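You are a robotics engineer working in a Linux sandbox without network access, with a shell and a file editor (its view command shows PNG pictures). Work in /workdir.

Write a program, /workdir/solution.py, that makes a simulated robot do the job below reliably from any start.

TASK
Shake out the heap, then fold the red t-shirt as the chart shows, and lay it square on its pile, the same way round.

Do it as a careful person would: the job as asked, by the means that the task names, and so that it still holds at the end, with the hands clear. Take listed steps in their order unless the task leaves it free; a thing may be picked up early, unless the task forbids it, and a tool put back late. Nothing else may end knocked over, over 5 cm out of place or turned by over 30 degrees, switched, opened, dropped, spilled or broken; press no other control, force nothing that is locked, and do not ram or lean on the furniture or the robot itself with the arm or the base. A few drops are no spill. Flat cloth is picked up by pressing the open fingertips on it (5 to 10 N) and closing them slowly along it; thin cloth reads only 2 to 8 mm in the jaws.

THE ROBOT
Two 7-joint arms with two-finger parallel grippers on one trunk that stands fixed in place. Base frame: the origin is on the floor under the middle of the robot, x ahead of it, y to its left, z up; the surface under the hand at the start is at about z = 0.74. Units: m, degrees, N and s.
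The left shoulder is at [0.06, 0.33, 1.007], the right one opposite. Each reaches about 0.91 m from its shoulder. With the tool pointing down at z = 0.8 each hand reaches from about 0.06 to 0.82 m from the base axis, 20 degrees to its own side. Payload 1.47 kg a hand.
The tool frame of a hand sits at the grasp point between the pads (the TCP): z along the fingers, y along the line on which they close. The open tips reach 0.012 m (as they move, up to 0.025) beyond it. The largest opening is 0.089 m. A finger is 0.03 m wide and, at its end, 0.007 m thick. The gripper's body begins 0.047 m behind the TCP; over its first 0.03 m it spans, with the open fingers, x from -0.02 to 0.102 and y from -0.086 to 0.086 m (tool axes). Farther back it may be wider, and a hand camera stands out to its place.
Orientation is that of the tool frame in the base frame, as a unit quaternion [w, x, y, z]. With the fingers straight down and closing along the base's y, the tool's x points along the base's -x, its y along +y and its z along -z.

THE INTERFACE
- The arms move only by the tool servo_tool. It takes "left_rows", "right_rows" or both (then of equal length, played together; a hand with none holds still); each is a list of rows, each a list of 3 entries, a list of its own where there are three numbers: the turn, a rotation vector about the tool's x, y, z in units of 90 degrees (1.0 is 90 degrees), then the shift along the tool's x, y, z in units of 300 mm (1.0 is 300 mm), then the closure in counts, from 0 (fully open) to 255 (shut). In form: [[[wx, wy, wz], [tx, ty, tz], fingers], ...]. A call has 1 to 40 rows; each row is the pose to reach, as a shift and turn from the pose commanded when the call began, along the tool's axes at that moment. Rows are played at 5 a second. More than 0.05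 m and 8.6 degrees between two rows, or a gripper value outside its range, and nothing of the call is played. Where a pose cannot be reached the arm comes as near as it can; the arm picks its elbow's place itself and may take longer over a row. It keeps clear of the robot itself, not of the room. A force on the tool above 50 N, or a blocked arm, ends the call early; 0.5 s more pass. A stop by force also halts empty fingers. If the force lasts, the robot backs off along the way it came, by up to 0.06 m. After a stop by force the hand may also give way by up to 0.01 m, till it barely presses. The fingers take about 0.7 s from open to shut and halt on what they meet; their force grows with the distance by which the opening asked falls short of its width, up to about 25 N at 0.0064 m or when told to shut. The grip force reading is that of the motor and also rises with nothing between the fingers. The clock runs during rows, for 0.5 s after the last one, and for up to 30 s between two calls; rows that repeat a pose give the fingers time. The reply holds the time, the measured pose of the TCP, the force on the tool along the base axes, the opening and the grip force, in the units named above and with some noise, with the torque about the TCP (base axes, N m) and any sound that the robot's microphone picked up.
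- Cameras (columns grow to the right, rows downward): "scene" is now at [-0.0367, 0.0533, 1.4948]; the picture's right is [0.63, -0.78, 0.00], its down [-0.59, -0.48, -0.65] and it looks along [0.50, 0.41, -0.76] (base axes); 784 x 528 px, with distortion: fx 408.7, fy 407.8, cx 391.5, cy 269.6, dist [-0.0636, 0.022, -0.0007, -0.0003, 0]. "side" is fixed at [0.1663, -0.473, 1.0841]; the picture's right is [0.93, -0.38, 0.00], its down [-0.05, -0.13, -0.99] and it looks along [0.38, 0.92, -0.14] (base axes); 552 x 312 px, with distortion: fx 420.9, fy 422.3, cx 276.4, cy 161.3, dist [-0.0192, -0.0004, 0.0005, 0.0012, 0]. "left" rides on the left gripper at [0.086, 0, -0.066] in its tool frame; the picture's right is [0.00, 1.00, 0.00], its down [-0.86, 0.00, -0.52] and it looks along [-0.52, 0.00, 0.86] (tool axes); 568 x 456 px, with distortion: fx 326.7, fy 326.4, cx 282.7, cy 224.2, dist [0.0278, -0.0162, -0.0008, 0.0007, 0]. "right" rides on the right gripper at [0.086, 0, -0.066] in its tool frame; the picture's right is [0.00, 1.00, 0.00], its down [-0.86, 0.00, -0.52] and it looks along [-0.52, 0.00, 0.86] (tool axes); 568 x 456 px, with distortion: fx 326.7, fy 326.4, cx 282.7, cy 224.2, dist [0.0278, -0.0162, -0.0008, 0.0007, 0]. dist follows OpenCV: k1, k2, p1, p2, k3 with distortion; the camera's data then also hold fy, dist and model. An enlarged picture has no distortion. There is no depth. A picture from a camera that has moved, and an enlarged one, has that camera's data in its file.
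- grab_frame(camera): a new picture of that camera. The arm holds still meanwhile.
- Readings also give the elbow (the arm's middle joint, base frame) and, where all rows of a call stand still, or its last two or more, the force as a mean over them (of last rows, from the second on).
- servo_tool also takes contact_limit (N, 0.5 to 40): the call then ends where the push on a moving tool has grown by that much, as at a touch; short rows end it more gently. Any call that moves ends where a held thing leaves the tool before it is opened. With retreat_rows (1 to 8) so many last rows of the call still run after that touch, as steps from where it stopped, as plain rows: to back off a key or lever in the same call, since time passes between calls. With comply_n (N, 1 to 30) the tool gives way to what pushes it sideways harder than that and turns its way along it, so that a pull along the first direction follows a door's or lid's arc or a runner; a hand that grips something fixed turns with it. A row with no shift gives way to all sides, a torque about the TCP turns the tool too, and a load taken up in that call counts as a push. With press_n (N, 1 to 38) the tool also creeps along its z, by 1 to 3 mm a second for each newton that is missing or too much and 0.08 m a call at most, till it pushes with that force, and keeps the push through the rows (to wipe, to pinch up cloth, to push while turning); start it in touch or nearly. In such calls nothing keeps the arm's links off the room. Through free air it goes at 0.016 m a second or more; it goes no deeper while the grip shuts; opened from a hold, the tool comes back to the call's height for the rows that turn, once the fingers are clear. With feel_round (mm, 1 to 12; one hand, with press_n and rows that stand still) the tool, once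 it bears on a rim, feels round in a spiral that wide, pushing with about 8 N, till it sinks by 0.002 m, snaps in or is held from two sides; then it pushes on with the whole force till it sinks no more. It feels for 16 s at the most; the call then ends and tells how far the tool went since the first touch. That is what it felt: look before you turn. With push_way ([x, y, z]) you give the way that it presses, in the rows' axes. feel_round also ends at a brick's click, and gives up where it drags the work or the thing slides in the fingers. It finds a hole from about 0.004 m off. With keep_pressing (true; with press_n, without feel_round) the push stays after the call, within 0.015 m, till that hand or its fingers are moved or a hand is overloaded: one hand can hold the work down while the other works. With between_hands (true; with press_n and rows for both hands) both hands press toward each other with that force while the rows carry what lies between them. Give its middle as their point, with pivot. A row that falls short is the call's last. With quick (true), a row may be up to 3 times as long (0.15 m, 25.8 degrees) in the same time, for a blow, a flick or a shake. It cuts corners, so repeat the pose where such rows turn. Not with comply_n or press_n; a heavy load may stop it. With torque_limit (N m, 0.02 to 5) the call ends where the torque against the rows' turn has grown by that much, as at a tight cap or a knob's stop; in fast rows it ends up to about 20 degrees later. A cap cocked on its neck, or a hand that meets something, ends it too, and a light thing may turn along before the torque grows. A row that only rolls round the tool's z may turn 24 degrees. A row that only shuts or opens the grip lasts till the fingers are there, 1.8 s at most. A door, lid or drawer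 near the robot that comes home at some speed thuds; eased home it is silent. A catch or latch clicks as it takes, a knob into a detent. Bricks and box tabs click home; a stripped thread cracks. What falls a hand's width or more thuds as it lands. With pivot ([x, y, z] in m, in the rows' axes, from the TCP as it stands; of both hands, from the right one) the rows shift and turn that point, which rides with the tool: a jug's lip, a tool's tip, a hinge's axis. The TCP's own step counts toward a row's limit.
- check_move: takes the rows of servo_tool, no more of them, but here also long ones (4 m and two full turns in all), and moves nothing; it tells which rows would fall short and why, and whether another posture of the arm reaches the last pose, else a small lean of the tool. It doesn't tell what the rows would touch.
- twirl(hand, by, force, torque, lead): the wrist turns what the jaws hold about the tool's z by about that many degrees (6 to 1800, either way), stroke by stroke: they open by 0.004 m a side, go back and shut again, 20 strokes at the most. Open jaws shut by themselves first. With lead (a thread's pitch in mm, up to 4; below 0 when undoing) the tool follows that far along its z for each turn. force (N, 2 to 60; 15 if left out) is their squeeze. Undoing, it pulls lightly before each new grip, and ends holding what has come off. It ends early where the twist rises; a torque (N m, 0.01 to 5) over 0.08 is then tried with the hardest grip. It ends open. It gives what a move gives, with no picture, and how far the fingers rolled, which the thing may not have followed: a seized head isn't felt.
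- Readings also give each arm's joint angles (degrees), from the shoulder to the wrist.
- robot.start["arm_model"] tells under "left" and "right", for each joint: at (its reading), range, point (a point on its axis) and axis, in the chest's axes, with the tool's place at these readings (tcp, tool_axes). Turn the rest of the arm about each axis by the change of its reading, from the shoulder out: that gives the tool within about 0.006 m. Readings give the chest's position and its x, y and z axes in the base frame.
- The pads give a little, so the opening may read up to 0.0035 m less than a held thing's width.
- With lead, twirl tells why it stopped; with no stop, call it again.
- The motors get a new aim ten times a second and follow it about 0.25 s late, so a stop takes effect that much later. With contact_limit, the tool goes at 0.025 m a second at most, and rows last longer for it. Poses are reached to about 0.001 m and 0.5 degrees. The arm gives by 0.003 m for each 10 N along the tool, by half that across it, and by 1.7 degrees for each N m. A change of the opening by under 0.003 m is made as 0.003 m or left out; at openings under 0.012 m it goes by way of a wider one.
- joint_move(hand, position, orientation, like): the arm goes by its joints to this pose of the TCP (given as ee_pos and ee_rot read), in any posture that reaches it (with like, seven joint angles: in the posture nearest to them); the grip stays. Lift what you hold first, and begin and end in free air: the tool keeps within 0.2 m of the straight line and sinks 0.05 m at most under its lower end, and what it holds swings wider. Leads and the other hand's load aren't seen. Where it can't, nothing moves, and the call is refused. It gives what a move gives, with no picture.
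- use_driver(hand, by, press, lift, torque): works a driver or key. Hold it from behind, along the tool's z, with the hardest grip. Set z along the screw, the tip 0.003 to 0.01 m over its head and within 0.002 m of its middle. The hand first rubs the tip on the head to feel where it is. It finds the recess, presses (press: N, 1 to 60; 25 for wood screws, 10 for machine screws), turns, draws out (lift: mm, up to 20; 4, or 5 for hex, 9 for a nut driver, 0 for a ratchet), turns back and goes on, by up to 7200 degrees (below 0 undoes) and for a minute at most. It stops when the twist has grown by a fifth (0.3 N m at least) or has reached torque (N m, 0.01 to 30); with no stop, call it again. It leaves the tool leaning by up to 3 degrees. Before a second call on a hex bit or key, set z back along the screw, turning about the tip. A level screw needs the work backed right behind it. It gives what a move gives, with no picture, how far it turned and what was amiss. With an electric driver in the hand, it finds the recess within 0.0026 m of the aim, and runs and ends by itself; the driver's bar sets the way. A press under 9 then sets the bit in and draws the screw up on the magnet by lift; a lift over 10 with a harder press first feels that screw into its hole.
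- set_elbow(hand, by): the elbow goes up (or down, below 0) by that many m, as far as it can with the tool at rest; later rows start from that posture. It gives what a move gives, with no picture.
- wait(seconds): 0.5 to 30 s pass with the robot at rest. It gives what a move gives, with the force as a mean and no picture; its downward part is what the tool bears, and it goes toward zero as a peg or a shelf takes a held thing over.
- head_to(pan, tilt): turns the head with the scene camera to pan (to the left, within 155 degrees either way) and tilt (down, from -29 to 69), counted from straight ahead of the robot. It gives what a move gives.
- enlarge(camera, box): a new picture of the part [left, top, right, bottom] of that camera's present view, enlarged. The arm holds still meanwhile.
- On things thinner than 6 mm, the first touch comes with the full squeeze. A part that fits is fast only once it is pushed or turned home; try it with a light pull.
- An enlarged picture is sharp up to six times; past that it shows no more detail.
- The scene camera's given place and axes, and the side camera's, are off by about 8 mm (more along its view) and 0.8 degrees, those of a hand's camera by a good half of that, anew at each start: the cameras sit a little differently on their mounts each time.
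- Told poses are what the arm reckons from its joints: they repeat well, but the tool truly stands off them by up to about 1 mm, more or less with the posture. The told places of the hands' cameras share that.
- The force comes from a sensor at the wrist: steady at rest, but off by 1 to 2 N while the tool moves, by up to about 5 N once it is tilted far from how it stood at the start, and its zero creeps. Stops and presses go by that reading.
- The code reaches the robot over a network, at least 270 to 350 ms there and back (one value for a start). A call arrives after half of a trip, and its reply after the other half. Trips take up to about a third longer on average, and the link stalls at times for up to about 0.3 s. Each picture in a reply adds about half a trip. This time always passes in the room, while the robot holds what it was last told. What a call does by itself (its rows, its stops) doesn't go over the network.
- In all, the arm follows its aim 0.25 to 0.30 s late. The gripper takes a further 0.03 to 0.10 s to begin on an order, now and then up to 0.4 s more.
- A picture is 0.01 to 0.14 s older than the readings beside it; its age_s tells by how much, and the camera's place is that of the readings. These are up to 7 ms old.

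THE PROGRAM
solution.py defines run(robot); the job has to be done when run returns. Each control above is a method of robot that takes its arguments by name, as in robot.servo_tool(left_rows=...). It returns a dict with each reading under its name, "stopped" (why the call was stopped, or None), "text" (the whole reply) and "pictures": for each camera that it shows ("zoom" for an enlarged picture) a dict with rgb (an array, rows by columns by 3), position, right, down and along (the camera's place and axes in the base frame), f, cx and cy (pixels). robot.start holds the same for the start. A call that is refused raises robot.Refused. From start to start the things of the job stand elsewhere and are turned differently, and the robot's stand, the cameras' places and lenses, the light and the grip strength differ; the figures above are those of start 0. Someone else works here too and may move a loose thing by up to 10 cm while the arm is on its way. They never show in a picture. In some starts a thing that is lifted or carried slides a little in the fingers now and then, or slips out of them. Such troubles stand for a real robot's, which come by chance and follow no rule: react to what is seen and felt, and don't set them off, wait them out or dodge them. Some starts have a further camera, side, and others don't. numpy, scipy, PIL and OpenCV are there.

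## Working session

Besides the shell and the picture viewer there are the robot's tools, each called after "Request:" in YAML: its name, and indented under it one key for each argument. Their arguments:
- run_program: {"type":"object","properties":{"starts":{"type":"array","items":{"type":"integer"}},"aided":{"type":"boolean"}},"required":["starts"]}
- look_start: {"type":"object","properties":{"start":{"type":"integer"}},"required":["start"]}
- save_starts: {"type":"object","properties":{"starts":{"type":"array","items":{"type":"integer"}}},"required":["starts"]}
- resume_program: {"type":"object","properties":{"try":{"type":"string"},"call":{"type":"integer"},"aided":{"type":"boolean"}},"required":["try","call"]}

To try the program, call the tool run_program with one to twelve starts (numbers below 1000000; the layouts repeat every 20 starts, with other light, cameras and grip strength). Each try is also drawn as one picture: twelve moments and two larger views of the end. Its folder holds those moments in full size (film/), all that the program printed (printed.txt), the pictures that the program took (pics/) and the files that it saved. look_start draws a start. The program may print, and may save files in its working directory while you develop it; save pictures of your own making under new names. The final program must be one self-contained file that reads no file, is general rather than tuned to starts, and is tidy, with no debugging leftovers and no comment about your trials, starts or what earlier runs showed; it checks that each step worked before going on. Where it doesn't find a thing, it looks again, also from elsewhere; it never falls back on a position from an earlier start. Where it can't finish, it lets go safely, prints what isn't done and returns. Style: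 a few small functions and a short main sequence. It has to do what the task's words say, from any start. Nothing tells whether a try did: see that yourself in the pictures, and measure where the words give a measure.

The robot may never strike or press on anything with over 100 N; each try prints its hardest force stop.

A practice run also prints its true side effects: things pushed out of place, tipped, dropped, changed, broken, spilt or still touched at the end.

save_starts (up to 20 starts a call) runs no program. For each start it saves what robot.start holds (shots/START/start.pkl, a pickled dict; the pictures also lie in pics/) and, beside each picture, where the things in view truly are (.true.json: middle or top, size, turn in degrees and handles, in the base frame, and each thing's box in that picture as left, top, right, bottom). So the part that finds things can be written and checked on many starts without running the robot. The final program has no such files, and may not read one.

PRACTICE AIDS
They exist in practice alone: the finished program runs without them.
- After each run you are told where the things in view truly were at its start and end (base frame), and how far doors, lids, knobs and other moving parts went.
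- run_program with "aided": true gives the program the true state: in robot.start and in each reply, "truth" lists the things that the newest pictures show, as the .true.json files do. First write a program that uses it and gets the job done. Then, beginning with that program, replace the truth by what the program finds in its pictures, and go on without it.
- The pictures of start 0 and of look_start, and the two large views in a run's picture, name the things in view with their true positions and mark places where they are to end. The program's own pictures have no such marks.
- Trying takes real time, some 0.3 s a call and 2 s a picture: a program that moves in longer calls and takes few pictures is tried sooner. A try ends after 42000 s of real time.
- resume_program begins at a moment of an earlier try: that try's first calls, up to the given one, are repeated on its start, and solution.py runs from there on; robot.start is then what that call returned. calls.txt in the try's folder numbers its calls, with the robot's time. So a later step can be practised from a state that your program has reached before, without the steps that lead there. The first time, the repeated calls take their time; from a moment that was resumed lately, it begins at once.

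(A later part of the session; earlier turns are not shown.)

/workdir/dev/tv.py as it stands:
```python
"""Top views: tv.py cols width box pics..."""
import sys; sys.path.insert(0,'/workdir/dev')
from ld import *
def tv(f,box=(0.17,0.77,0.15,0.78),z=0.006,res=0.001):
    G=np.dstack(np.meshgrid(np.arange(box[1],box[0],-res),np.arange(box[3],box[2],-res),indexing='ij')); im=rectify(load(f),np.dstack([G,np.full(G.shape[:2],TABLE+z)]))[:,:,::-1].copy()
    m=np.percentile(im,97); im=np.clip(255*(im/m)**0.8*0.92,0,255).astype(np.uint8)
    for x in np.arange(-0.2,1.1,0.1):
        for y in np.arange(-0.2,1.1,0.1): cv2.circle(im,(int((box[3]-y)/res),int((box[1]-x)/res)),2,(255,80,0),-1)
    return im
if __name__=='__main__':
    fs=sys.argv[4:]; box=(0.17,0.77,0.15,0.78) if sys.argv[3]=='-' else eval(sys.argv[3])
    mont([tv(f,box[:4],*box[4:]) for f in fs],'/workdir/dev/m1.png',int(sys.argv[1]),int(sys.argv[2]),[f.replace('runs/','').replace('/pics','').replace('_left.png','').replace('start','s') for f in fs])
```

```bash
cd /workdir; cat dev/p/c_job.py; cat dev/p/z_dev.py; cat dev/p/v.py
```

```text
# ---------------------------------------------------------------- handling cloth

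# A point on the cloth's edge, and the bearing from there into the cloth.
Spot = namedtuple('Spot', 'xy inward')
# The fingers' opening, how far in the inner one lands, the cloth's thickness there, and the lean toward the cloth.
Pinch = namedtuple('Pinch', 'gap depth thick tilt')


def heading_for(hand, spot, turn):
    """A wrist heading that closes the fingers across the edge, or level if the hand must lean to get there."""
    natural = radial(hand, spot.xy)
    crosswise = wrap(spot.inward + 90 - natural + turn / 2, 180) - turn / 2
    lean = abs(lean_needed(hand, np.r_[spot.xy, TABLE]))
    limit = np.degrees(np.arcsin(0.06 / np.sin(np.radians(lean)))) if lean > 3.5 else 180
    return natural + np.clip(crosswise, -limit, limit)


class Hold:
    """Cloth pinched by one hand or both; turn is how far the wrist is going to turn with it."""

    def __init__(self, arms, spots, pinch, turn=0.0):
        self.arms, self.hands = arms, list(spots)
        self.heading = {hand: heading_for(hand, spot, turn) for hand, spot in spots.items()}
        self.width, self.line = self.span([spot.xy for spot in spots.values()])
        self.splay = 13.0 * (0 < self.width < 0.22)
        self.take(spots, pinch)
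        missed = {hand: spot for hand, spot in spots.items() if not arms.holds(hand)}
        if missed:
            log('MISSED', list(missed), pinch)  # DEV
            self.take(missed, pinch._replace(gap=pinch.gap + 0.01, depth=pinch.depth + 0.012))
        self.width = self.span([arms.at[hand].tip[:2] for hand in self.hands])[0]
        self.check()

    @staticmethod
    def span(points):
        return norm(points[0] - points[-1]), bearing(points[0] - points[-1])

    def one(self, hand, xy, height, turn=0.0, lean=(0.0, 0.0), gap=0.0):
        lean = np.asarray(lean) - SIGN[hand] * self.splay * unit(self.line + turn)
        return pose(hand, xy, height, self.heading[hand] + turn, gap, bearing(lean), norm(lean))

    def both(self, middle, height, line, lean=(0.0, 0.0), **pace):
        """A leg that brings the middle of the held edge there, with line as the bearing from right hand to left."""
        return {**{hand: self.one(hand, middle + SIGN[hand] * self.width / 2 * unit(line), height, wrap(line - self.line), lean)
                   for hand in self.hands}, **pace}

    def middle(self):
        return np.mean([self.arms.at[hand].tip[:2] for hand in self.hands], 0)

    def take(self, spots, pinch):
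        """Presses the open fingertips on the edge and slides the outer finger up to the inner one."""
        arms = self.arms

        def leg(level, **pace):
            return {**{hand: self.one(hand, spot.xy + (pinch.depth - pinch.gap / 2) * unit(spot.inward), height, 0,
                                      pinch.tilt * unit(spot.inward), pinch.gap)
                       for (hand, spot), height in zip(spots.items(), level)}, **pace}

        level = np.full(len(spots), pinch.thick)
        arms.move(leg(level + 0.13, speed=0.5), leg(level + 0.04), leg(level + 0.014, rows=2), {'rows': 1})
        arms.resync(spots)
        free = np.array([arms.force(hand)[2] for hand in spots])
        for _ in range(4):
            arms.move(leg(level, rows=2))
            push = [arms.force(hand)[2] for hand in spots] - free
            level += np.clip((push - 8) / 3000, -0.0025, 0.006)
            if push.min() > 1.5:
                break
        shut = {}
        for hand, pressed in leg(level).items():
            closing = pressed.rot.apply([0, 1, 0])
            shut[hand] = shifted(pressed, closing * (closing[:2] @ unit(spots[hand].inward)) * pinch.gap / 2, 0.0)
        arms.move(leg(level), {**shut, 'rows': 3})

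    def check(self):
        if not all(self.arms.holds(hand) for hand in self.hands):
            raise Setback('the cloth is not in the fingers')

    def carry(self, *legs, speed=0.22):
        self.arms.move(*legs, speed=speed)
        self.check()


def let_go(arms, hands=HANDS, gap=0.03, sweep=(0.0, 0.0)):
    """Opens the fingers, sweeps the held edge out flat, and rises."""
    def leg(by, back=0.0, **pace):
        now = {hand: arms.at[hand] for hand in hands}
        return {**{hand: shifted(p, by + p.rot.apply([0, 0, -back]) + [0, 0, gap / 2 * abs(p.rot.as_matrix()[2, 1])], gap)
                   for hand, p in now.items()}, **pace}

    up = max(0.03, TABLE + 0.1 - min(arms.at[hand].tip[2] for hand in hands))
    arms.move(leg(np.zeros(3), rows=2), {'rows': 1}, leg(np.r_[sweep, 0], speed=0.08), leg(np.r_[sweep, 0.01], 0.035), leg(np.r_[sweep, up], 0.035))


def put_down(arms):
    """Lowers what the hands still hold onto the table and lets go."""
    for hand in HANDS[::-1]:
        if arms.at[hand].gap == 0 and arms.holds(hand):
            xy = SHAKING_PLACE + [0.0, 0.12 * SIGN[hand]]
            arms.move({hand: pose(hand, xy, 0.3, radial(hand, xy))}, {hand: pose(hand, xy, 0.06, radial(hand, xy))})
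            let_go(arms, [hand])


def assign(spots, way=65):
    """Gives two spots to the hands: to the left one that which lies farther that way."""
    return dict(zip(HANDS, sorted(spots, key=lambda spot: -spot.xy @ unit(way))))


# ---------------------------------------------------------------- shaking out and spreading

SHAKING_PLACE = np.array([0.42, 0.4])


def lift_and_shake(hold, line, height, widest):
    """Lifts the cloth clear, draws it out between the hands and shakes it."""
    arms = hold.arms
    hold.carry(hold.both(hold.middle(), 0.12, hold.line),
               hold.both((hold.middle() + SHAKING_PLACE) / 2, 0.3, hold.line + wrap(line - hold.line) / 3),
               hold.both(SHAKING_PLACE, height, line), speed=0.33)
    hold.splay = 0.0
    while hold.width < widest:
        step = np.clip((widest - hold.width) / 2.5, 0.014, 0.07)
        hold.width = min(widest, hold.width + step)
        hold.carry(hold.both(SHAKING_PLACE, height, line))
        log('  pull', round(hold.width, 3), ((arms.force('right') - arms.force('left'))[:2] @ unit(line)).round(1))  # DEV
        if (arms.force('right') - arms.force('left'))[:2] @ unit(line) > 2.6:
            hold.width -= 0.8 * step
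            break
    high, low = hold.both(SHAKING_PLACE, height, line), hold.both(SHAKING_PLACE + 0.02 * unit(line - 90), height - 0.08, line)
    hold.carry(high, *[low, high] * 3, {'rows': 2}, speed=0.7)


def shake_by_ends(arms, mask):
    """Shakes the shirt by its two farthest ends and lays it so that the part that hung lowest lies open."""
    spots = [Spot(end, bearing(PLAN[mask & (norm(PLAN - end) < 0.04)].mean(0) - end)) for end in find_ends(border(mask))]
    hold = Hold(arms, assign(spots), Pinch(*V['cuff']))
    lift_and_shake(hold, 78, 0.46, 0.45)
    track = Frame(np.array([0.29, 0.49]), -12)
    hold.carry(*[hold.both(track.world((s, 0)), height, 78) for s, height in ((0.0, 0.36), (0.0, 0.3), (0.17, 0.14), (0.29, 0.03))], speed=0.3)
    let_go(arms, gap=0.05)


def hem_spots(hem):
    frame = Frame(hem[0], bearing(hem[1] - hem[0]))
    return [Spot(frame.world((s, 0.002)), frame.angle + 90) for s in (0.02, norm(hem[1] - hem[0]) - 0.02)]


def lay_crosswise(hold):
    """Lays the hem pointing away from the robot, so that the hands can change corners."""
    path = (((0.46, 0.4), 0.4, 35, 30), ((0.46, 0.42), 0.28, 5, 45), ((0.45, 0.44), 0.16, 0, 45), ((0.44, 0.37), 0.055, 0, 35), ((0.44, 0.32), 0.008, 0, 18))
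    hold.carry(*[{**hold.both(np.array(xy), height, line), 'right': hold.both(np.array(xy), height, line, (0, lean))['right']}
                 for xy, height, line, lean in path], speed=0.3)
    let_go(hold.arms, sweep=(0.0, -V['cross_sweep']))


def lay_flat(hold, place):
    """Lets the collar touch down at the place and lays the shirt away from the robot."""
    def leg(s, height):
        return hold.both(place.world((s, 0)), height, place.angle + 90)

    back = V['drag']
    hold.carry(leg(-back, 0.46), {'rows': 2}, leg(-back, 0.4), leg(0.2, 0.19), leg(0.35, 0.045), leg(0.425 - V['hem'][1], 0.0065), speed=0.25)
    let_go(hold.arms, sweep=0.035 * unit(place.angle))


def folding_place(pile):
    """Where the spread shirt keeps clear of the pile and both hands reach its ends."""
    off_pile = -depth(area_of(rectangle(*pile[:2])))
    for y in np.arange(0.45, 0.56, 0.005):
        place = Frame(np.array([0.235, y]), -16.0)
        if sample(off_pile, place.world(along(OUTLINE))).min() > 0.05:
            break
    return place


def spread(arms, eyes):
    """Shakes the shirt out till it lies flat and face down; gives its frame and mask."""
    swapping, lays = False, 0
    mask = eyes.shirt()
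    for _ in range(7):
        hem, laid = find_hem(border(mask)), False
        place = folding_place(eyes.pile)
        try:
            if hem is None:
                log('STEP ends')  # DEV
                swapping = False
                shake_by_ends(arms, mask)
            else:
                spots = hem_spots(hem)
                hands = assign(spots, 180 if swapping else 65)
                swapping = not swapping and (hands['left'] is spots[0]) != eyes.face_up(mask)
                log('STEP', 'cross' if swapping else 'lay' + str(lays))  # DEV
                hold = Hold(arms, hands, Pinch(*V['hem']))
                lift_and_shake(hold, place.angle + 90, 0.52, V['widest'])
                if swapping:
                    lay_crosswise(hold)
                else:
                    lay_flat(hold, place)
                    laid, lays = True, lays + 1
        except Setback as why:
            log('SETBACK', why)  # DEV
            swapping = False
            put_down(arms)
        mask = eyes.shirt()
        if laid and not eyes.face_up(mask):
            frame = fit_outline(mask, along(OUTLINE), place)
            outline = along(OUTLINE)
            lacking = -sample(depth(mask), frame.world(outline))
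            body, cover = np.abs(outline[:, 1]) <= HEM[1], mask[area_of(frame.world(OUTLINE))].mean()
            log('place', place, 'frame', frame, 'lack body', lacking[body].max().round(3), 'sleeves', lacking[~body].max().round(3), 'cover', cover.round(3))  # DEV
            peek(arms, 'side')  # DEV
            if lays > 1 or (lacking[body].max() < 0.025 and cover > 0.9):
                return frame, mask
    raise Setback('the shirt does not lie flat')


# ---------------------------------------------------------------- folding

HALF_WIDTH = 0.083


def fold_over(hold, goal, rise, height, sweep, turn=0.0):
    """Carries the held edge in an arc to the goal and lets go."""
    start = hold.middle()
    hold.carry(*[hold.both(start + (goal - start) * (1 - np.cos(t)) / 2, 0.003 + (height - 0.003) * t / np.pi + rise * np.sin(t),
                           hold.line + turn * t / np.pi) for t in np.linspace(0, np.pi, 7)[1:]], speed=0.2)
    let_go(hold.arms, hold.hands, sweep=sweep)


def fold_in(arms, frame, edge, way, line, height, sweep, pinch, material=None):
    """Folds a point on the shirt's edge, which faces that way, over the line that lies so far out from the middle."""
    side = np.sign(way)
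    turn = 2 * (90 * side - way)
    hold = Hold(arms, {'left': Spot(frame.world(edge), frame.angle + way + 180)}, pinch, turn)
    held = (edge if material is None else material) - pinch.depth * unit(way)
    flap = max(abs(held[1]) - line, 0.025)
    log('fold_in', edge, way, 'line', round(line, 3), 'flap', round(flap, 3))  # DEV
    fold_over(hold, frame.world((held[0] + V['shift'] * (material is None), side * (line - flap))), 0.01 + V['arc'] * flap, height, sweep * unit(frame.angle - way), turn)


def widths(mask, frame):  # DEV
    own = frame.own(PLAN[mask])  # DEV
    for k in (1, -1): log('   widths', k, [round(1000 * float((own[np.abs(own[:, 0] - s) < 0.003, 1] * k).max(initial=0))) for s in np.arange(0.03, 0.43, 0.03)], 'ends', own[:, 0].min().round(3), own[:, 0].max().round(3))  # DEV


def fold_sides(arms, eyes, frame, mask):
    half = HALF_WIDTH
    for side in (1, -1):
        log('STEP side', side, frame)  # DEV
        length = edge_from(mask, frame, (0.3, 0.1 * side), 0)[0]
        way, root = (55 * side, (0.1, 0.1375 * side)) if V['turning'] else (90 * side, (V['cuff_at'], 0.0))
        cuff = edge_from(mask, frame, root - 0.04 * unit(way), way)
        if abs(cuff[1]) > half + 0.025:
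            extra, height, sweep = V['sleeve_drop']
            fold_in(arms, frame, cuff, way, half - extra, height + 0.004 * (side < 0), sweep, Pinch(*V['sleeve']))
            mask = eyes.shirt()
            widths(mask, frame)  # DEV
        own = frame.own(border(mask))
        corner = own[np.argmax(own @ [1, side])]
        extra, height, sweep = V['corner_drop']
        edge = edge_from(mask, frame, (corner[0] - 0.017, 0.0), 90 * side)
        if abs(edge[1]) > half + 0.015:
            fold_in(arms, frame, edge, 90 * side, half - extra, height, sweep, Pinch(*V['corner']), np.array([length - 0.017, HEM[1] * side]))
            mask = eyes.shirt()
        if side > 0:
            frame = fit_outline(mask, [point for point in along(OUTLINE) if point[1] < 0.06], frame)
            folded = np.median([edge_from(mask, frame, (s, 0.0), 90)[1] for s in np.arange(0.08, 0.36, 0.02)])
            half += np.clip(half - folded, -0.008, 0.008)
        widths(mask, frame)  # DEV
    return frame, mask


def end_spots(mask, frame):
    """Spots near the two corners of the folded shirt's far edge."""
    own = frame.own(PLAN[mask])
    right, left = np.percentile(own[own[:, 0] > own[:, 0].max() - 0.07, 1], [1, 99])
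    spots = {hand: Spot(frame.world(edge_from(mask, frame, (0.1, out), 0)), frame.angle + 180)
             for hand, out in zip(HANDS, (left - V['inset'], right + V['inset']))}
    log('spots', [frame.own(s.xy) for s in spots.values()])  # DEV
    return spots


def middle_line(mask, frame):
    """The frame moved sideways to the middle of the folded shirt."""
    out = np.median([edge_from(mask, frame, (s, 0.0), 90)[1] + edge_from(mask, frame, (s, 0.0), -90)[1] for s in np.arange(0.05, 0.19, 0.02)]) / 2
    return Frame(frame.world((0.0, out)), frame.angle)


def fold_hem(arms, frame, mask):
    pinch = Pinch(*V['strip'])
    hold = Hold(arms, end_spots(mask, frame), pinch)
    at, height, sweep = V['strip_drop']
    fold_over(hold, middle_line(mask, frame).world((at + pinch.depth, 0.0)), V['rise'], height, -sweep * unit(frame.angle))


def turn_onto_pile(arms, pile, frame, mask):
    frame = middle_line(mask, frame)
    own = frame.own(PLAN[mask])
    hold = Hold(arms, end_spots(mask, frame), Pinch(*V['packet']))
    start, near, far = hold.middle(), own[:, 0].min(), own[:, 0].max()
    held, half = frame.own(start), (far - near) / 2
    hang, inward = held[0] - near, -unit(frame.angle)
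    height, sweep = V['packet_drop']
    log('packet', own.min(0), own.max(0), 'held', held, 'hang', hang)  # DEV

    def leg(s, height):
        return hold.both(pile.frame.world((s, held[1])), pile.height + height, pile.frame.angle + hold.line - frame.angle)

    hold.carry(hold.both(start + 0.015 * inward, 0.07, hold.line), hold.both(start + 0.08 * inward, 0.19, hold.line),
               hold.both(start + 0.1 * inward, 0.31, hold.line), leg(half + 0.01, hang + 0.05), {'rows': 2})
    for camera in ('scene', 'side'): peek(arms, camera)  # DEV
    hold.carry(leg(half + 0.01, hang), leg(half - 0.42 * hang, 0.75 * hang), leg(half - 0.8 * hang, 0.35 * hang), leg(half - hang, height), speed=0.16)
    peek(arms, 'side')  # DEV
    let_go(arms, gap=0.04, sweep=-sweep * unit(pile.frame.angle))


def run(robot):
    V.update(variant(layout(robot))); log(V)  # DEV
    arms = Arms(robot)
    eyes = Eyes(arms)
    try:
        arms.jump('right', PARKED)
        arms.jump('left', eyes.viewpoint(np.array([0.4, 0.2]), 0.62))
        robot.head_to(pan=20, tilt=48)  # DEV
        eyes.find_pile()
        frame, mask = spread(arms, eyes)
        frame, mask = fold_sides(arms, eyes, frame, mask)
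        peek(arms, 'side')  # DEV
        log('STEP hem fold')  # DEV
        fold_hem(arms, frame, mask)
        mask = eyes.shirt((0.36, 0.42), 0.5, 0.012)
        peek(arms, 'side')  # DEV
        log('STEP turn')  # DEV
        turn_onto_pile(arms, eyes.pile, frame, mask)
        log('STEP end')  # DEV
        eyes.picture(eyes.viewpoint(eyes.pile.frame.origin, 0.55))
        for camera in ('scene', 'side'): peek(arms, camera)  # DEV
    except Exception as why:
        print('Not done:', str(why)[:100])
        import traceback; log('SETBACK', traceback.format_exc())  # DEV
        try:  # DEV
            put_down(arms)
            eyes.shirt()  # DEV
        except Exception: pass  # DEV

import time as _time
LOG = open('log.txt', 'w'); T0 = _time.time()
np.set_printoptions(precision=3, suppress=True, linewidth=220)
def log(*a): print(*a, file=LOG); LOG.flush()
TRUTH = {}
def truth_of(r):
    t = next((t for t in r.get('truth', []) if t['name'] == 'red t-shirt'), None)
    if t: TRUTH.update(t); log('      truth', t['own_corners'], 'neck', t['neck'], 'open', t['lies_open'], 'top', t['top_z'], {k: v for k, v in t.items() if k not in ('own_corners', 'neck', 'lies_open', 'top_z', 'name', 'centre', 'corners', 'box')})
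def note(arms, path, call, astray):
    s = arms.state
    log(f"  t{s['time']} r{_time.time()-T0:.0f} n{len(path)}", {k: v for k, v in call.items() if 'rows' not in k} or '', *[f"|{h[0]} {arms.measured(h).tip} e{norm(arms.measured(h).tip-arms.at[h].tip)*1000:.0f} F{s[h+'_ft_force']} o{s[h+'_opening']} q{[round(q) for q in s[h+'_joint angles']]}" for h in path[0]])
    if s['stopped']: log('    STOP', s['stopped'][:160])
    elif astray: log('    ASTRAY', s['text'][:700].replace('\n', ' / '))
LAYOUT = [[0.3899,0.455],[0.4393,0.4784],[0.3562,0.533],[0.3687,0.524],[0.3942,0.5019],[0.3609,0.5366],[0.4407,0.4849],[0.3447,0.5318],[0.437,0.4698],[0.3772,0.4017],[0.3888,0.5323],[0.366,0.525],[0.3856,0.5089],[0.3537,0.5339],[0.4116,0.4905],[0.349,0.4554],[0.4111,0.44],[0.3214,0.4474],[0.3551,0.3989],[0.3615,0.4357]]
def layout(robot): return int(np.argmin(np.linalg.norm(np.array(LAYOUT) - robot.start['left_ee_pos'][:2], axis=1)))
def peek(arms, camera):
    if camera in arms.robot.start['pictures']: truth_of(arms.robot.grab_frame(camera=camera))
V = dict(cuff=(0.035, 0.036, 0.004, 0), hem=(0.03, 0.02, 0.002, 8), widest=0.275, cross_sweep=0.03, drag=0.01,
         turning=1, cuff_at=0.118, sleeve=(0.03, 0.02, 0.002, 8), sleeve_drop=(0.004, 0.009, 0.025), arc=0.5, shift=0.0,
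         corner=(0.03, 0.02, 0.002, 8), corner_drop=(0.0, 0.009, 0.02),
         inset=0.022, strip=(0.036, 0.024, 0.003, 10), strip_drop=(0.03, 0.018, 0.02), rise=0.14,
         packet=(0.045, 0.035, 0.006, 12), packet_drop=(0.016, 0.035))
def variant(k):
    return {
     0: dict(),
     1: dict(turning=0, widest=0.285, strip_drop=(0.03, 0.016, 0.0)),
     2: dict(sleeve_drop=(0.012, 0.009, 0.0), corner_drop=(0.004, 0.009, 0.0), drag=0.045, strip_drop=(0.035, 0.016, 0.035), packet=(0.05, 0.035, 0.005, 15)),
     5: dict(sleeve=(0.036, 0.026, 0.002, 8), sleeve_drop=(0.004, 0.012, 0.035), widest=0.26, strip_drop=(0.03, 0.022, 0.03), inset=0.03),
     7: dict(turning=0, cuff_at=0.135, sleeve_drop=(0.012, 0.009, 0.0), drag=0.045, strip=(0.03, 0.02, 0.003, 10), packet_drop=(0.02, 0.035)),
     9: dict(sleeve=(0.03, 0.016, 0.002, 8), arc=0.3, widest=0.285, corner_drop=(0.0, 0.007, 0.03), rise=0.1, packet=(0.045, 0.03, 0.005, 12)),
     11: dict(cuff=(0.04, 0.034, 0.003, 6), turning=0, cuff_at=0.105, sleeve=(0.036, 0.026, 0.002, 8), drag=0.045, strip_drop=(0.03, 0.012, 0.0), packet_drop=(0.013, 0.03)),
     14: dict(sleeve_drop=(0.008, 0.007, 0.015), arc=0.7, widest=0.26, drag=-0.02, rise=0.17, inset=0.018),
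     3: dict(),
     4: dict(cross_sweep=0.0, turning=0, drag=0.045, strip_drop=(0.03, 0.016, 0.0)),
     13: dict(widest=0.26, sleeve_drop=(0.012, 0.009, 0.0), strip_drop=(0.035, 0.016, 0.035)),
     8: dict(widest=0.285, hem=(0.032, 0.022, 0.002, 8), drag=0.045, sleeve=(0.036, 0.026, 0.002, 8), inset=0.03),
    }.get(k, {})
```

```bash
cd /workdir; cat dev/st.py; cat dev/mock.py; cat dev/lg.sh; cat dev/near.py; ls runs | tail -30
```

```text
"""st.py run stepA,stepB cols width box [starts]: top views of the left pictures that follow the given STEP marks (index offsets with +n)."""
import sys,re; sys.path.insert(0,'/workdir/dev')
from tv import *
def steps(d):
    """[(step name, picture)] for each left picture, named by the last STEP before it."""
    pics=sorted(glob.glob(d+'/pics/*_left.png'))[1:]; out=[]; name='start'; n=0
    for l in open(d+'/log.txt'):
        if l.startswith('STEP'): name=re.sub(r' Frame.*','',l[5:].strip()); n=0
        if l.startswith('PIC') and pics: out.append((f'{name}+{n}',pics.pop(0))); n+=1
    return out
if __name__=='__main__':
    run,names,cols,w,box=sys.argv[1:6]; box=(0.17,0.77,0.15,0.78) if box=='-' else eval(box)
    ds=[f'runs/{run}_start{s}' for s in sys.argv[6].split(',')] if len(sys.argv)>6 else sorted(glob.glob(f'runs/{run}_start*'),key=lambda d:int(d.split('start')[1]))
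    ims=[];labs=[]
    for d in ds:
        S=dict(steps(d))
        for n in names.split(','):
            ims.append(tv(S[n],box[:4],*box[4:]) if n in S else np.zeros((int((box[1]-box[0])*1000),int((box[3]-box[2])*1000),3),np.uint8)); labs.append(d.split('start')[1]+' '+n)
    mont(ims,'/workdir/dev/m1.png',int(cols),int(w),labs)
"""Stand-in robot + cloth + cameras for development."""
import sys, os, pickle, json, runpy, time, numpy as np, cv2
sys.path.insert(0,'/workdir/dev')
from kin import *
from cloth import *
from scipy.spatial.transform import Slerp
H=('left','right')
GS=[0,80,130,170,210,255]
ext=lambda g:float(np.interp(g,GS,[0.0122,0.0208,0.0237,0.0249,0.0253,0.0245])); opn=lambda g:float(np.interp(g,GS,[0.089,0.061,0.0435,0.0296,0.0155,0]))
g_of=lambda o:float(np.interp(-o,[-0.089,-0.061,-0.0435,-0.0296,-0.0155,0],GS))
def rz(a): return Rot.from_euler('z',a,degrees=True).as_matrix()
def texture():
    t=np.zeros((2,450,480,3),np.uint8); t[:]=(178,52,46); px=lambda p:np.int32(np.round(np.array(p)*[1000,-1000]+[240,10]))
    for k in (0,1):
        cv2.line(t[k],px((-.15,-.407)),px((.15,-.407)),(150,40,38),2); cv2.ellipse(t[k],px((0,0)),(62,55 if k==0 else 30),0,0,180,(150,40,38),2)
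    cv2.fillPoly(t[0],[px([(-.023,-.085),(.023,-.085),(.01,-.137),(-.01,-.137)])],(225,210,195)); cv2.circle(t[0],px((0,-.147)),11,(205,165,50),-1)
    cv2.putText(t[0],'JUNIORS',px((-.042,-.192)),0,0.66,(220,195,180),3); return t
TEX=texture()
BOXT=i32([[0,1,3],[0,3,2],[4,5,7],[4,7,6],[0,1,5],[0,5,4],[2,3,7],[2,7,6],[0,2,6],[0,6,4],[1,3,7],[1,7,5]]); BOXV=np.array([[x,y,z] for z in(-1,1) for y in(-1,1) for x in(-1,1)],float)
def heap(c,seed):
    rng=np.random.default_rng(seed); X=c.P*[1,1,c.h*0.55]+[0,0.17,0.003]; like=seed<100
    if seed>=200:
        if seed%2: X=X*[-1,1,-1]+[0,0,0.006]
        return (X+[0,0.04,0])@rz(-105).T+[0.02,0.05,0]
    if seed%2 and not like: X=X*[-1,1,-1]+[0,0,0.006]
    c.set(X+ORG); c.boxes([]); go=lambda n:[c.advance() for _ in range(n)]
    if like:
        ks=[np.linalg.norm(c.P[:,:2]-[k*0.2,-0.146+rng.uniform(-.02,.02)],axis=1)<0.016 for k in(-1,1)]
        for v,n in (((-0.01,0,0.3),120),((0,0,0),40),((-0.005,0.02,-0.3),112)):
            for k,m in zip((-1,1),ks): c.w[m]=0; c.kv[m,:3]=np.array(v)*[k,1,1]
            go(n)
    else:
        k=np.linalg.norm(c.P[:,:2]-[rng.uniform(-.1,.1),rng.uniform(-.3,-.1)],axis=1)<0.012; c.w[k]=0
        for v,n in ((0.3,110),(-0.25,100)): c.kv[k,2]=v; go(n)
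    c.w[:]=1; c.kv[:]=0; go(100)
    X=c.X-ORG; X[:,:2]-=X[:,:2].mean(0); return X@rz(120).T
class Refused(Exception): pass
class Mock:
    Refused=Refused
    def __init__(s,i,seed=0,turn=None,state=None,slip=0,**kw):
        s.rng=np.random.default_rng(i*100+seed); s.start=pickle.load(open(f'/workdir/shots/{i%20}/start.pkl','rb')); s.pics0=s.start['pictures']; s.slip=slip
        s.things=json.load(open(f'/workdir/shots/{i%20}/pics/000_scene.true.json'))['things']
        s.pile=[t for t in s.things if t['name'].startswith(('folded','shirt board'))]
        s.c=Cloth(**{**dict(bend=0.012),**kw}); s.t=0; s.n=0; s.head=s.start['head pan, tilt']; s.head0=list(s.head); s.film=[]; s.maxf=0; s.calm=0; s.busy=0
        if state is None:
            f=f'/workdir/dev/heap{seed}.npy'
            if not os.path.exists(f): np.save(f,heap(s.c,seed))
            if turn is None: turn=0
            state=np.load(f)@rz(turn).T+[0.44,0.43,0.74]
        s.c.set(state)
        s.q={h:np.array(s.start[h+'_joint angles']) for h in H}; s.cmd={h:fk(h,s.q[h]) for h in H}; s.cur={h:[np.r_[s.cmd[h][0],s.cmd[h][1].ravel()]]*2 for h in H}
        s.g={h:0. for h in H}; s.gc={h:0. for h in H}; s.held={h:None for h in H}; s.under={h:None for h in H}; s.gmax={h:255 for h in H}; s.fb={}
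        s.cerr={k:(s.rng.normal(0,0.0025,3),Rot.from_rotvec(s.rng.normal(0,0.0045,3)).as_matrix()) for k in('left','right','scene','side')}
        s.pb=[(np.array(t['centre'])*[1,1,0]+[0,0,np.mean(t['foot_top_z'])],rz(t['yaw']),np.r_[t['size'][:2],np.ptp(t['foot_top_z'])]/2,np.zeros(3),0.6,True) for t in s.pile]
        s.start.update(s.reply()); s.start['pictures']={k:s.render(k) for k in s.pics0}
    def pose(s,h):
        a=s.cur[h][1]; U,_,V=np.linalg.svd(a[3:].reshape(3,3)); return a[:3].copy(),U@V
    def fingers(s,h):
        p,R=s.pose(h); o=opn(s.g[h]); L=ext(s.g[h])
        return [(p+R@[0,k*(o/2+0.0035),L-0.025],R,np.array([0.014,0.0035,0.025])) for k in(-1,1)]
    def ground(s,p):
        z=0.74
        for o,R,hs,*_ in s.pb:
            if np.all(np.abs((p-o)@R)[:2]<hs[:2]): z=max(z,o[2]+hs[2])
        return z
    def low(s,h):
        pts=np.concatenate([o+(BOXV[4:]*hs)@R.T for o,R,hs in s.fingers(h)]); return min(p[2]-s.ground(p) for p in pts)
    def layers(s,ids):
        if not len(ids): return 0
        from scipy.sparse.csgraph import connected_components
        P=s.c.P[ids]*[1,1,0.1]; return connected_components(np.linalg.norm(P[:,None]-P,axis=2)<0.02)[0]
    def tick(s,aim):
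        c=s.c; dt=0.01; s.t+=dt; X=None; bs=list(s.pb); c.kv[:]=0; near=False; c.lift=None
        for h in H:
            a,b=s.cur[h]; a=a+(np.r_[aim[h][0],aim[h][1].ravel()]-a)*0.1; b=b+(a-b)*0.1; s.cur[h]=[a,b]
            if X is None: X=c.X
            if s.held[h] is None and np.abs(X-b[:3]).max(1).min()>0.09:
                s.g[h]+=np.clip(s.gc[h]-s.g[h],-3.6,3.6); s.fb[h]=None
                if b[2]<0.83: s.maxf=max(s.maxf,-s.low(h)*3300)
                continue
            near=True; p,R=s.pose(h); g0=s.g[h]; s.g[h]=min(g0+np.clip(s.gc[h]-g0,-3.6,3.6),s.gmax[h]); g=s.g[h]; fb=s.fingers(h); old=s.fb.get(h) or fb; s.fb[h]=fb
            if p[2]<0.83: s.maxf=max(s.maxf,-s.low(h)*3300)
            L=(X-p)@R; o=opn(g); e=ext(g)
            if g>g0 and s.held[h] is None:
                if s.under[h] is None:
                    s.under[h]=[]
                    for k in(-1,1):
                        m=(np.abs(L[:,0])<0.019)&(np.abs(L[:,1]*k-o/2-0.0035)<0.0075)&(L[:,2]>e-0.004)&(L[:,2]<e+0.03); ids=np.nonzero(m)[0]
                        tipz=(p+R@[0,k*(o/2+0.0035),e])[2]
                        ids=ids[X[ids,2]>tipz-0.012] if len(ids) and X[ids,2].max()>tipz-0.0035 else ids[:0]
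                        s.under[h].append((k,ids,X[ids]-(p+R@[0,k*o/2,e])))
                for k,ids,rel in s.under[h]:
                    c.w[ids]=0; c.kv[ids,:2]=((p+R@[0,k*o/2,e]+rel-X[ids])/dt*0.5)[:,:2]
                mid=np.nonzero((np.abs(L[:,0])<0.019)&(np.abs(L[:,1])<o/2)&(L[:,2]>e-0.04)&(L[:,2]<e+0.012))[0]; c.v[mid,2]+=0.14*(L[mid,2]>e-0.008)
                ins=mid[L[mid,2]<e+0.002]; n=s.layers(ins)
                if o<=max(0.006,n*0.0038) and len(ins):
                    for k,ids,rel in s.under[h]: c.w[ids]=1
                    s.under[h]=None; s.held[h]=(ins,L[ins]); s.gmax[h]=g; s.thick=getattr(s,'thick',{}); s.thick[h]=max(0.0033,n*0.002)
            if s.under[h] is not None and (g<g0 or g>=254 or s.low(h)>0.03):
                for k,ids,rel in s.under[h]: c.w[ids]=1
                s.under[h]=None
            if s.held[h] is not None:
                ids,rel=s.held[h]
                if g<s.gmax[h]-8 or s.rng.random()<s.slip*dt: c.w[ids]=1; s.held[h]=None; s.gmax[h]=255
                else: c.w[ids]=0; c.kv[ids,:3]=(p+rel@R.T-X[ids])/dt
            for (o1,R1,hs),(o0,_,_) in zip(fb,old): bs.append((o0,R1,hs,(o1-o0)/dt,0.5,False))
        if near or s.calm<30:
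            c.boxes(bs); c.advance(); s.busy+=dt; s.calm=s.calm+1 if np.percentile(np.abs(c.v[::7]).max(1),98)<0.012 else 0
        if s.filming and round(s.t*100)%50==0 and (near or s.calm<30): s.film.append(s.view())
    filming=False
    def idle(s,t):
        for _ in range(int(t*100)): s.tick(s.cmd)
    def truth(s):
        c=s.c; X=c.X; r=lambda p:np.round(p,3).tolist()
        return [dict(name='red t-shirt',centre=r(X.mean(0)),top_z=r(X[:,2].max()),lies_open=0,neck=r(X[c.vid(0,-.014)]),own_corners=[r(X[c.vid(u*k,v)]) for u,v in(HALF[5],HALF[2]) for k in(-1,1)])]+s.pile
    def reply(s,stopped=None):
        r={'time':round(s.t,1),'stopped':stopped,'text':'','pictures':{},'head pan, tilt':s.head}; T=np.zeros(3)
        if all(s.held[h] is not None for h in H):
            a,b=[s.held[h][0] for h in H]; X=s.c.X; ex=(np.linalg.norm(X[a][:,None]-X[b],axis=2)-np.linalg.norm(s.c.P[a][:,None,:2]-s.c.P[b][:,:2],axis=2)).max()
            d=X[a].mean(0)-X[b].mean(0); T=d/np.linalg.norm(d)*max(0,ex)*350
        for h in H:
            P,R=s.pose(h); q=Rot.from_matrix(R).as_quat(); f=T*(1 if h=='right' else -1)+[0,0,max(0,0.003-s.low(h))*2000]+s.rng.normal(0,0.4,3)
            r.update({h+'_ee_pos':P.round(4).tolist(),h+'_ee_rot':[q[3],q[0],q[1],q[2]],h+'_joint angles':s.q[h].round(1).tolist(),h+'_ft_force':f.round(1).tolist(),h+'_mean force':f.round(1).tolist(),
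                      h+'_opening':round(s.thick[h] if s.held[h] is not None else opn(s.g[h]),4),h+'_grip_force':20.0*(s.g[h]>200)})
        r['truth']=s.truth(); return r
    def rows(s,h,rows,quick):
        k=3 if quick else 1; p0,R0=s.cmd[h]; out=[(p0,R0,s.gc[h])]; q=s.q[h]; bad=None
        if not 1<=len(rows)<=40: raise Refused('rows')
        for i,(w,t,g) in enumerate(rows):
            p=p0+R0@np.array(t)*0.3; R=R0@Rot.from_rotvec(np.array(w)*np.pi/2).as_matrix()
            if k<9 and quick is not None and (np.linalg.norm(p-out[-1][0])>0.05*k or np.degrees(Rot.from_matrix(out[-1][1].T@R).magnitude())>8.6*k or not 0<=g<=255): raise Refused(f'row {i} too long')
            q2,e=ik(h,p,R,q,40); out.append((p,R,g))
            if e>0.003 and not bad: bad=f'{h} hand would fall short: row {i+1} by {e:.3f} at {p.round(3)} q {q2.round()}'
            if np.abs(q2-q).max()>45 and quick is not None: print('  MOCK joint jump',h,round(s.t,1),q.round(),q2.round())
            q=q2
        return out,q,bad
    def check_move(s,**kw):
        s.idle(0.35); bad=[s.rows(h,kw[h+'_rows'],None)[2] for h in H if kw.get(h+'_rows')]
        return {'text':'; '.join(b for b in bad if b) or 'All rows can be reached','stopped':None}
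    def servo_tool(s,quick=False,contact_limit=None,press_n=None,**kw):
        tr={}; s.n+=1
        for h in H:
            if kw.get(h+'_rows'):
                tr[h],s.q[h],bad=s.rows(h,kw[h+'_rows'],quick)
                if bad: print('  MOCK',round(s.t,1),bad)
        s.idle(0.18); had={h:s.held[h] is not None for h in H}; stop=None; aim=dict(s.cmd); creep={h:0 for h in H}
        for i in range(len(next(iter(tr.values())))-1):
            n=20
            if contact_limit: n=max(20,int(max(np.linalg.norm(t[i+1][0]-t[i][0]) for t in tr.values())/0.025*100))
            if all(np.allclose(t[i][0],t[i+1][0],atol=1e-5) for t in tr.values()): n=max(n,int(max(abs(t[i+1][2]-s.g[h])*(s.held[h] is None or t[i+1][2]<s.g[h]) for h,t in tr.items())/3.6))
            for k in range(1,n+1):
                for h,t in tr.items():
                    a,b=t[i],t[i+1]; aim[h]=(a[0]+(b[0]-a[0])*k/n,a[1]+(b[1]-a[1])*k/n); s.gc[h]=a[2]+(b[2]-a[2])*k/n
                if press_n:
                    for h,t in tr.items():
                        if t[i+1][2]<=t[i][2]: creep[h]+=np.clip((s.low(h)-0.0005-0.0012*s.stack(h))*2,-0.02,0.02)*0.01
                        aim[h]=(aim[h][0]+aim[h][1][:,2]*creep[h],aim[h][1])
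                s.tick(aim)
                if contact_limit and any(s.low(h)<0.003+0.0015*s.stack(h)-contact_limit/2000 for h in tr): stop='contact'; break
                if any(had[h] and s.held[h] is None and s.gc[h]>250 for h in H): stop='the held thing left the tool'; break
            if stop: break
        for h,t in tr.items(): s.cmd[h]=s.pose(h) if stop else aim[h]
        s.idle(0.5); r=s.reply(stop); s.idle(0.18); return r
    def stack(s,h):
        p,R=s.pose(h); L=(s.c.X-p)@R; return max(0,s.layers(np.nonzero((np.abs(L[:,0])<0.019)&(np.abs(L[:,1])<opn(s.g[h])/2+0.01)&(np.abs(L[:,2])<0.06))[0])-2)
    def joint_move(s,hand,position,orientation,like=None):
        o=orientation; R=Rot.from_quat([o[1],o[2],o[3],o[0]]).as_matrix(); q,e=ik(hand,np.array(position),R,like if like is not None else s.q[hand],300)
        if e>0.002: raise Refused('joint_move short')
        s.q[hand]=q; s.cmd[hand]=(np.array(position),R); s.cur[hand]=[np.r_[position,R.ravel()]]*2; s.t+=3; s.idle(0.8); return s.reply()
    def head_to(s,pan,tilt): s.head=[pan,tilt]; s.idle(1.3); return s.reply()
    def wait(s,seconds): s.idle(seconds+0.35); return s.reply()
    def camera(s,k):
        p={a:b for a,b in s.pics0[k].items() if a!='rgb'}; p['dist']=np.zeros(5); p['fy']=p['f']
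        if k in H:
            P,R=s.pose(k); p.update(position=P+R@[0.086,0,-0.066],right=R@[0,1,0],down=R@[-0.8555,0,-0.5179],along=R@[-0.5179,0,0.8555])
        if k=='scene':
            R=Rot.from_euler('ZY',s.head,degrees=True).as_matrix(); p.update(along=R[:,0],right=-R[:,1],down=-R[:,2])
        return p,s.pics0[k]['rgb'].shape[:2]
    def draw(s,o,A,f,cx,cy,hh,ww,hide=None):
        zb=np.zeros((hh,ww),'f'); out=np.zeros((hh,ww,4),'f')
        def put(V,T,at):
            d=(V-o)@A; z=np.where(d[:,2]>0.01,1/np.maximum(d[:,2],0.01),-1); RAST(v4(np.c_[f*d[:,0]*z+cx,f*d[:,1]*z+cy,z]),f32(at),i32(T),len(T),zb,out,ww,hh)
        c=s.c; X=c.X; N=np.cross(X[c.T[:,1]]-X[c.T[:,0]],X[c.T[:,2]]-X[c.T[:,0]]); N/=np.linalg.norm(N,axis=1)[:,None]+1e-12
        at=np.zeros((len(c.T),3,4)); at[...,:2]=c.P[c.T][...,:2]; at[...,2]=(0.55+0.45*np.abs(N@[-0.3,-0.1,0.95]))[:,None]; at[...,3]=1+c.side[:,None]; put(X,c.T,at)
        for j,(b,R,hs,*_) in enumerate(s.pb):
            at=np.zeros((12,3,4)); at[...,:2]=(BOXV*hs)[BOXT][...,:2]-[0,hs[1]]; at[...,2]=np.r_[1,1,1,1,[0.6]*8][:,None]; at[...,3]=1 if hs[0]<0.1 else 3; put(b+(BOXV*hs)@R.T,BOXT,at)
        for h in H:
            P,R=s.pose(h)
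            for b,R,hs in s.fingers(h)+([(P+R@[0,0,-0.13],R,np.array([0.03,0.05,0.085]))] if h!=hide else []): put(b+(BOXV*hs)@R.T,BOXT,np.tile([0,0,1,4.],(12,3,1)))
        u,v=np.meshgrid(np.arange(ww),np.arange(hh)); d=np.stack([(u-cx)/f,(v-cy)/f,np.ones((hh,ww))],-1)@A.T; G=o+d*((0.74-o[2])/np.minimum(d[...,2:],-1e-3))
        im=np.where(((G[...,0]>0.19)&(G[...,0]<1)&(G[...,1]>-0.1)&(G[...,1]<1.2))[...,None],np.array([205,172,122.])*(1+0.03*np.sin(G[...,:1]*700+np.sin(G[...,1:2]*40)*3)),[150,88,52.])
        k=np.round(out[...,3]).astype(int); m=(k==1)|(k==2)
        im[m]=TEX[k[m]-1,np.clip((10-out[...,1][m]*1000).astype(int),0,449),np.clip((out[...,0][m]*1000+240).astype(int),0,479)]*out[...,2][m][:,None]; im[k==3]=(150,105,60); im[k==4]=(25,22,20)
        D=np.where(k>0,(o+d/np.maximum(zb,1e-3)[...,None])[...,2],0.74).astype('f'); D[k==4]=0.74
        im*=np.clip(1-45*(cv2.GaussianBlur(D,(0,0),2.5)-D),0.55,1.04)[...,None]
        return np.clip(cv2.GaussianBlur(im,(0,0),0.6)+s.rng.normal(0,1.5,im.shape),0,255).astype(np.uint8)
    def render(s,k):
        p,(hh,ww)=s.camera(k); dp,dR=s.cerr[k]; A=np.stack([p['right'],p['down'],p['along']],1)
        p['rgb']=s.draw(p['position']+A@dp,A@dR,p['f'],p['cx'],p['cy'],hh,ww,k); return p
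    def view(s,o=(-0.15,-0.1,1.25),t=(0.44,0.38,0.85),f=330,hh=240,ww=300):
        a=np.array(t)-o; a/=np.linalg.norm(a); r=np.cross(a,[0,0,1]); r/=np.linalg.norm(r)
        im=s.draw(np.array(o),np.stack([r,np.cross(a,r),a],1),f,ww/2,hh/2,hh,ww)[:,:,::-1].copy(); cv2.putText(im,'%.1f'%s.t,(2,12),0,0.4,(255,255,255),1); return im
    def above(s,xy=(0.45,0.45),span=0.66,n=330):
        return s.draw(np.array([*xy,5.74]),np.array([[0,-1,0],[-1,0,0],[0,0,-1.]]),n/span*5,n/2,n/2,n,n)[:,:,::-1].copy()
    def grab_frame(s,camera):
        p=s.render(camera); s.idle(0.45); s.n+=1
        if camera=='left': s.shots.append(s.above((0.45,0.38),0.8,320)); np.save(f'state{len(s.shots):02d}.npy',s.c.X)
        cv2.imwrite(f'{s.n:03d}_{camera}.png',p['rgb'][:,:,::-1]); return {'pictures':{camera:p},'truth':s.truth(),'stopped':None,'text':''}
    shots=None
    def score(s):
        t=max(s.pile,key=lambda t:t['centre'][2]); R=rz(t['yaw']); L=(s.c.X-t['centre'])@R; lo,hi=L.min(0),L.max(0); nk=L[s.c.vid(0,-.014)]; pr=s.c.vid(0,-0.12)
        return dict(edges_mm=np.round(np.r_[-lo[:2],hi[:2]]*1000-[94.5,114.5]*2).tolist(),top=round(float(s.c.X[:,2].max()),3),neck=nk[:2].round(3).tolist(),chest_z=round(float(s.c.X[pr,2]),3),maxf=round(s.maxf),t=round(s.t),busy=round(s.busy))
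def trial(i,seed=0,turn=0,prog='/workdir/solution.py',film=False,**kw):
    from mont import mont
    d=f'/tmp/m/{i}_{seed}_{turn}'; os.system(f'rm -rf {d}'); os.makedirs(d); os.chdir(d); m=Mock(i,seed,turn,**kw); m.shots=[]; m.filming=film; t=time.time()
    try: runpy.run_path(prog)['run'](m)
    finally:
        m.shots.append(m.above((0.45,0.38),0.8,320)); mont(m.shots,d+'/all.png',6,260); np.save('end.npy',m.c.X)
        if film: mont(m.film,d+'/film.png',8,200,['']*len(m.film))
        print('trial',i,seed,turn,m.score(),'real',round(time.time()-t))
    return m
if __name__=='__main__':
    for a in sys.argv[1:]: trial(*map(int,a.split(',')),film=bool(os.environ.get('FILM')))
#!/bin/bash
# brief log: lg.sh dir
grep -vE "^      truth|^  File|^    [ ~^a-z(]|^Traceback" $1/log.txt | sed -E "s/ \{'quick': True\}/ Q/; s/np.float64//g; s/array//g; s/, /,/g; s/  +/ /g" | cut -c1-${2:-210}
import sys; sys.path.insert(0,'/workdir/dev')
from kin import *
def segs(h,q):
    P,R,pts,axs=fk(h,q,True)
    d={'sh':(pts[0]-[0,0,0.0],pts[0]),'up':(pts[0],pts[2]),'fore':(pts[3],pts[4]),'w':(pts[4],pts[6]),'hand':(pts[6],P-0.05*R[:,2]),'body':(P-0.06*R[:,2]-0.07*R[:,1],P-0.06*R[:,2]+0.07*R[:,1]),'cam':(P-0.065*R[:,2],P-0.065*R[:,2]+0.095*R[:,0])}
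    return {k:np.linspace(a,b,15) for k,(a,b) in d.items()}
def near(ql,qr,n=5):
    A,B=segs('left',ql),segs('right',qr)
    return sorted([(round(np.linalg.norm(A[a][:,None]-B[b],axis=2).min(),3),a,b) for a in A for b in B])[:n]
if __name__=='__main__':
  for n,ql,qr in (('FAIL',[-37,-2,-2,152,11,41,25],[82,60,-15,61,17,48,13]),('4',[-38,-4,0,156,14,39,25],[80,56,-14,69,19,44,10]),('8',[-47,-6,10,157,15,40,29],[79,56,-10,67,13,45,14]),('13',[-26,-4,-18,155,12,39,24],[83,60,-17,63,24,44,8]),('13b',[-20,-27,-30,150,-6,64,34],[87,48,-19,65,19,53,13]),('9',[-22,2,-17,148,10,42,20],[78,63,-8,59,7,32,18]),('F2',[-53,34,74,51,-36,113,-176],[101,48,-62,54,60,47,175]),('F3',[-53,36,77,51,-39,114,3],[68,37,9,56,-8,32,74])):
    print(n,[(float(a),b,c) for a,b,c in near(ql,qr,8)]); 
    for h,q in (('left',ql),('right',qr)):
        P,R,pts,_=fk(h,q,True); print('    ',h,'tcp',P.round(2),'z',R[:,2].round(2),'x',R[:,0].round(2),'wrist',pts[4].round(2),'j7',pts[6].round(2),'elbow',pts[3].round(2))
009_start4
009_start5
009_start6
009_start7
009_start8
009_start9
010_start0
010_start1
010_start11
010_start13
010_start14
010_start2
010_start3
010_start4
010_start5
010_start7
010_start8
010_start9
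011_start0
011_start1
011_start11
011_start13
011_start14
011_start2
011_start3
011_start4
011_start5
011_start7
011_start8
011_start9
```

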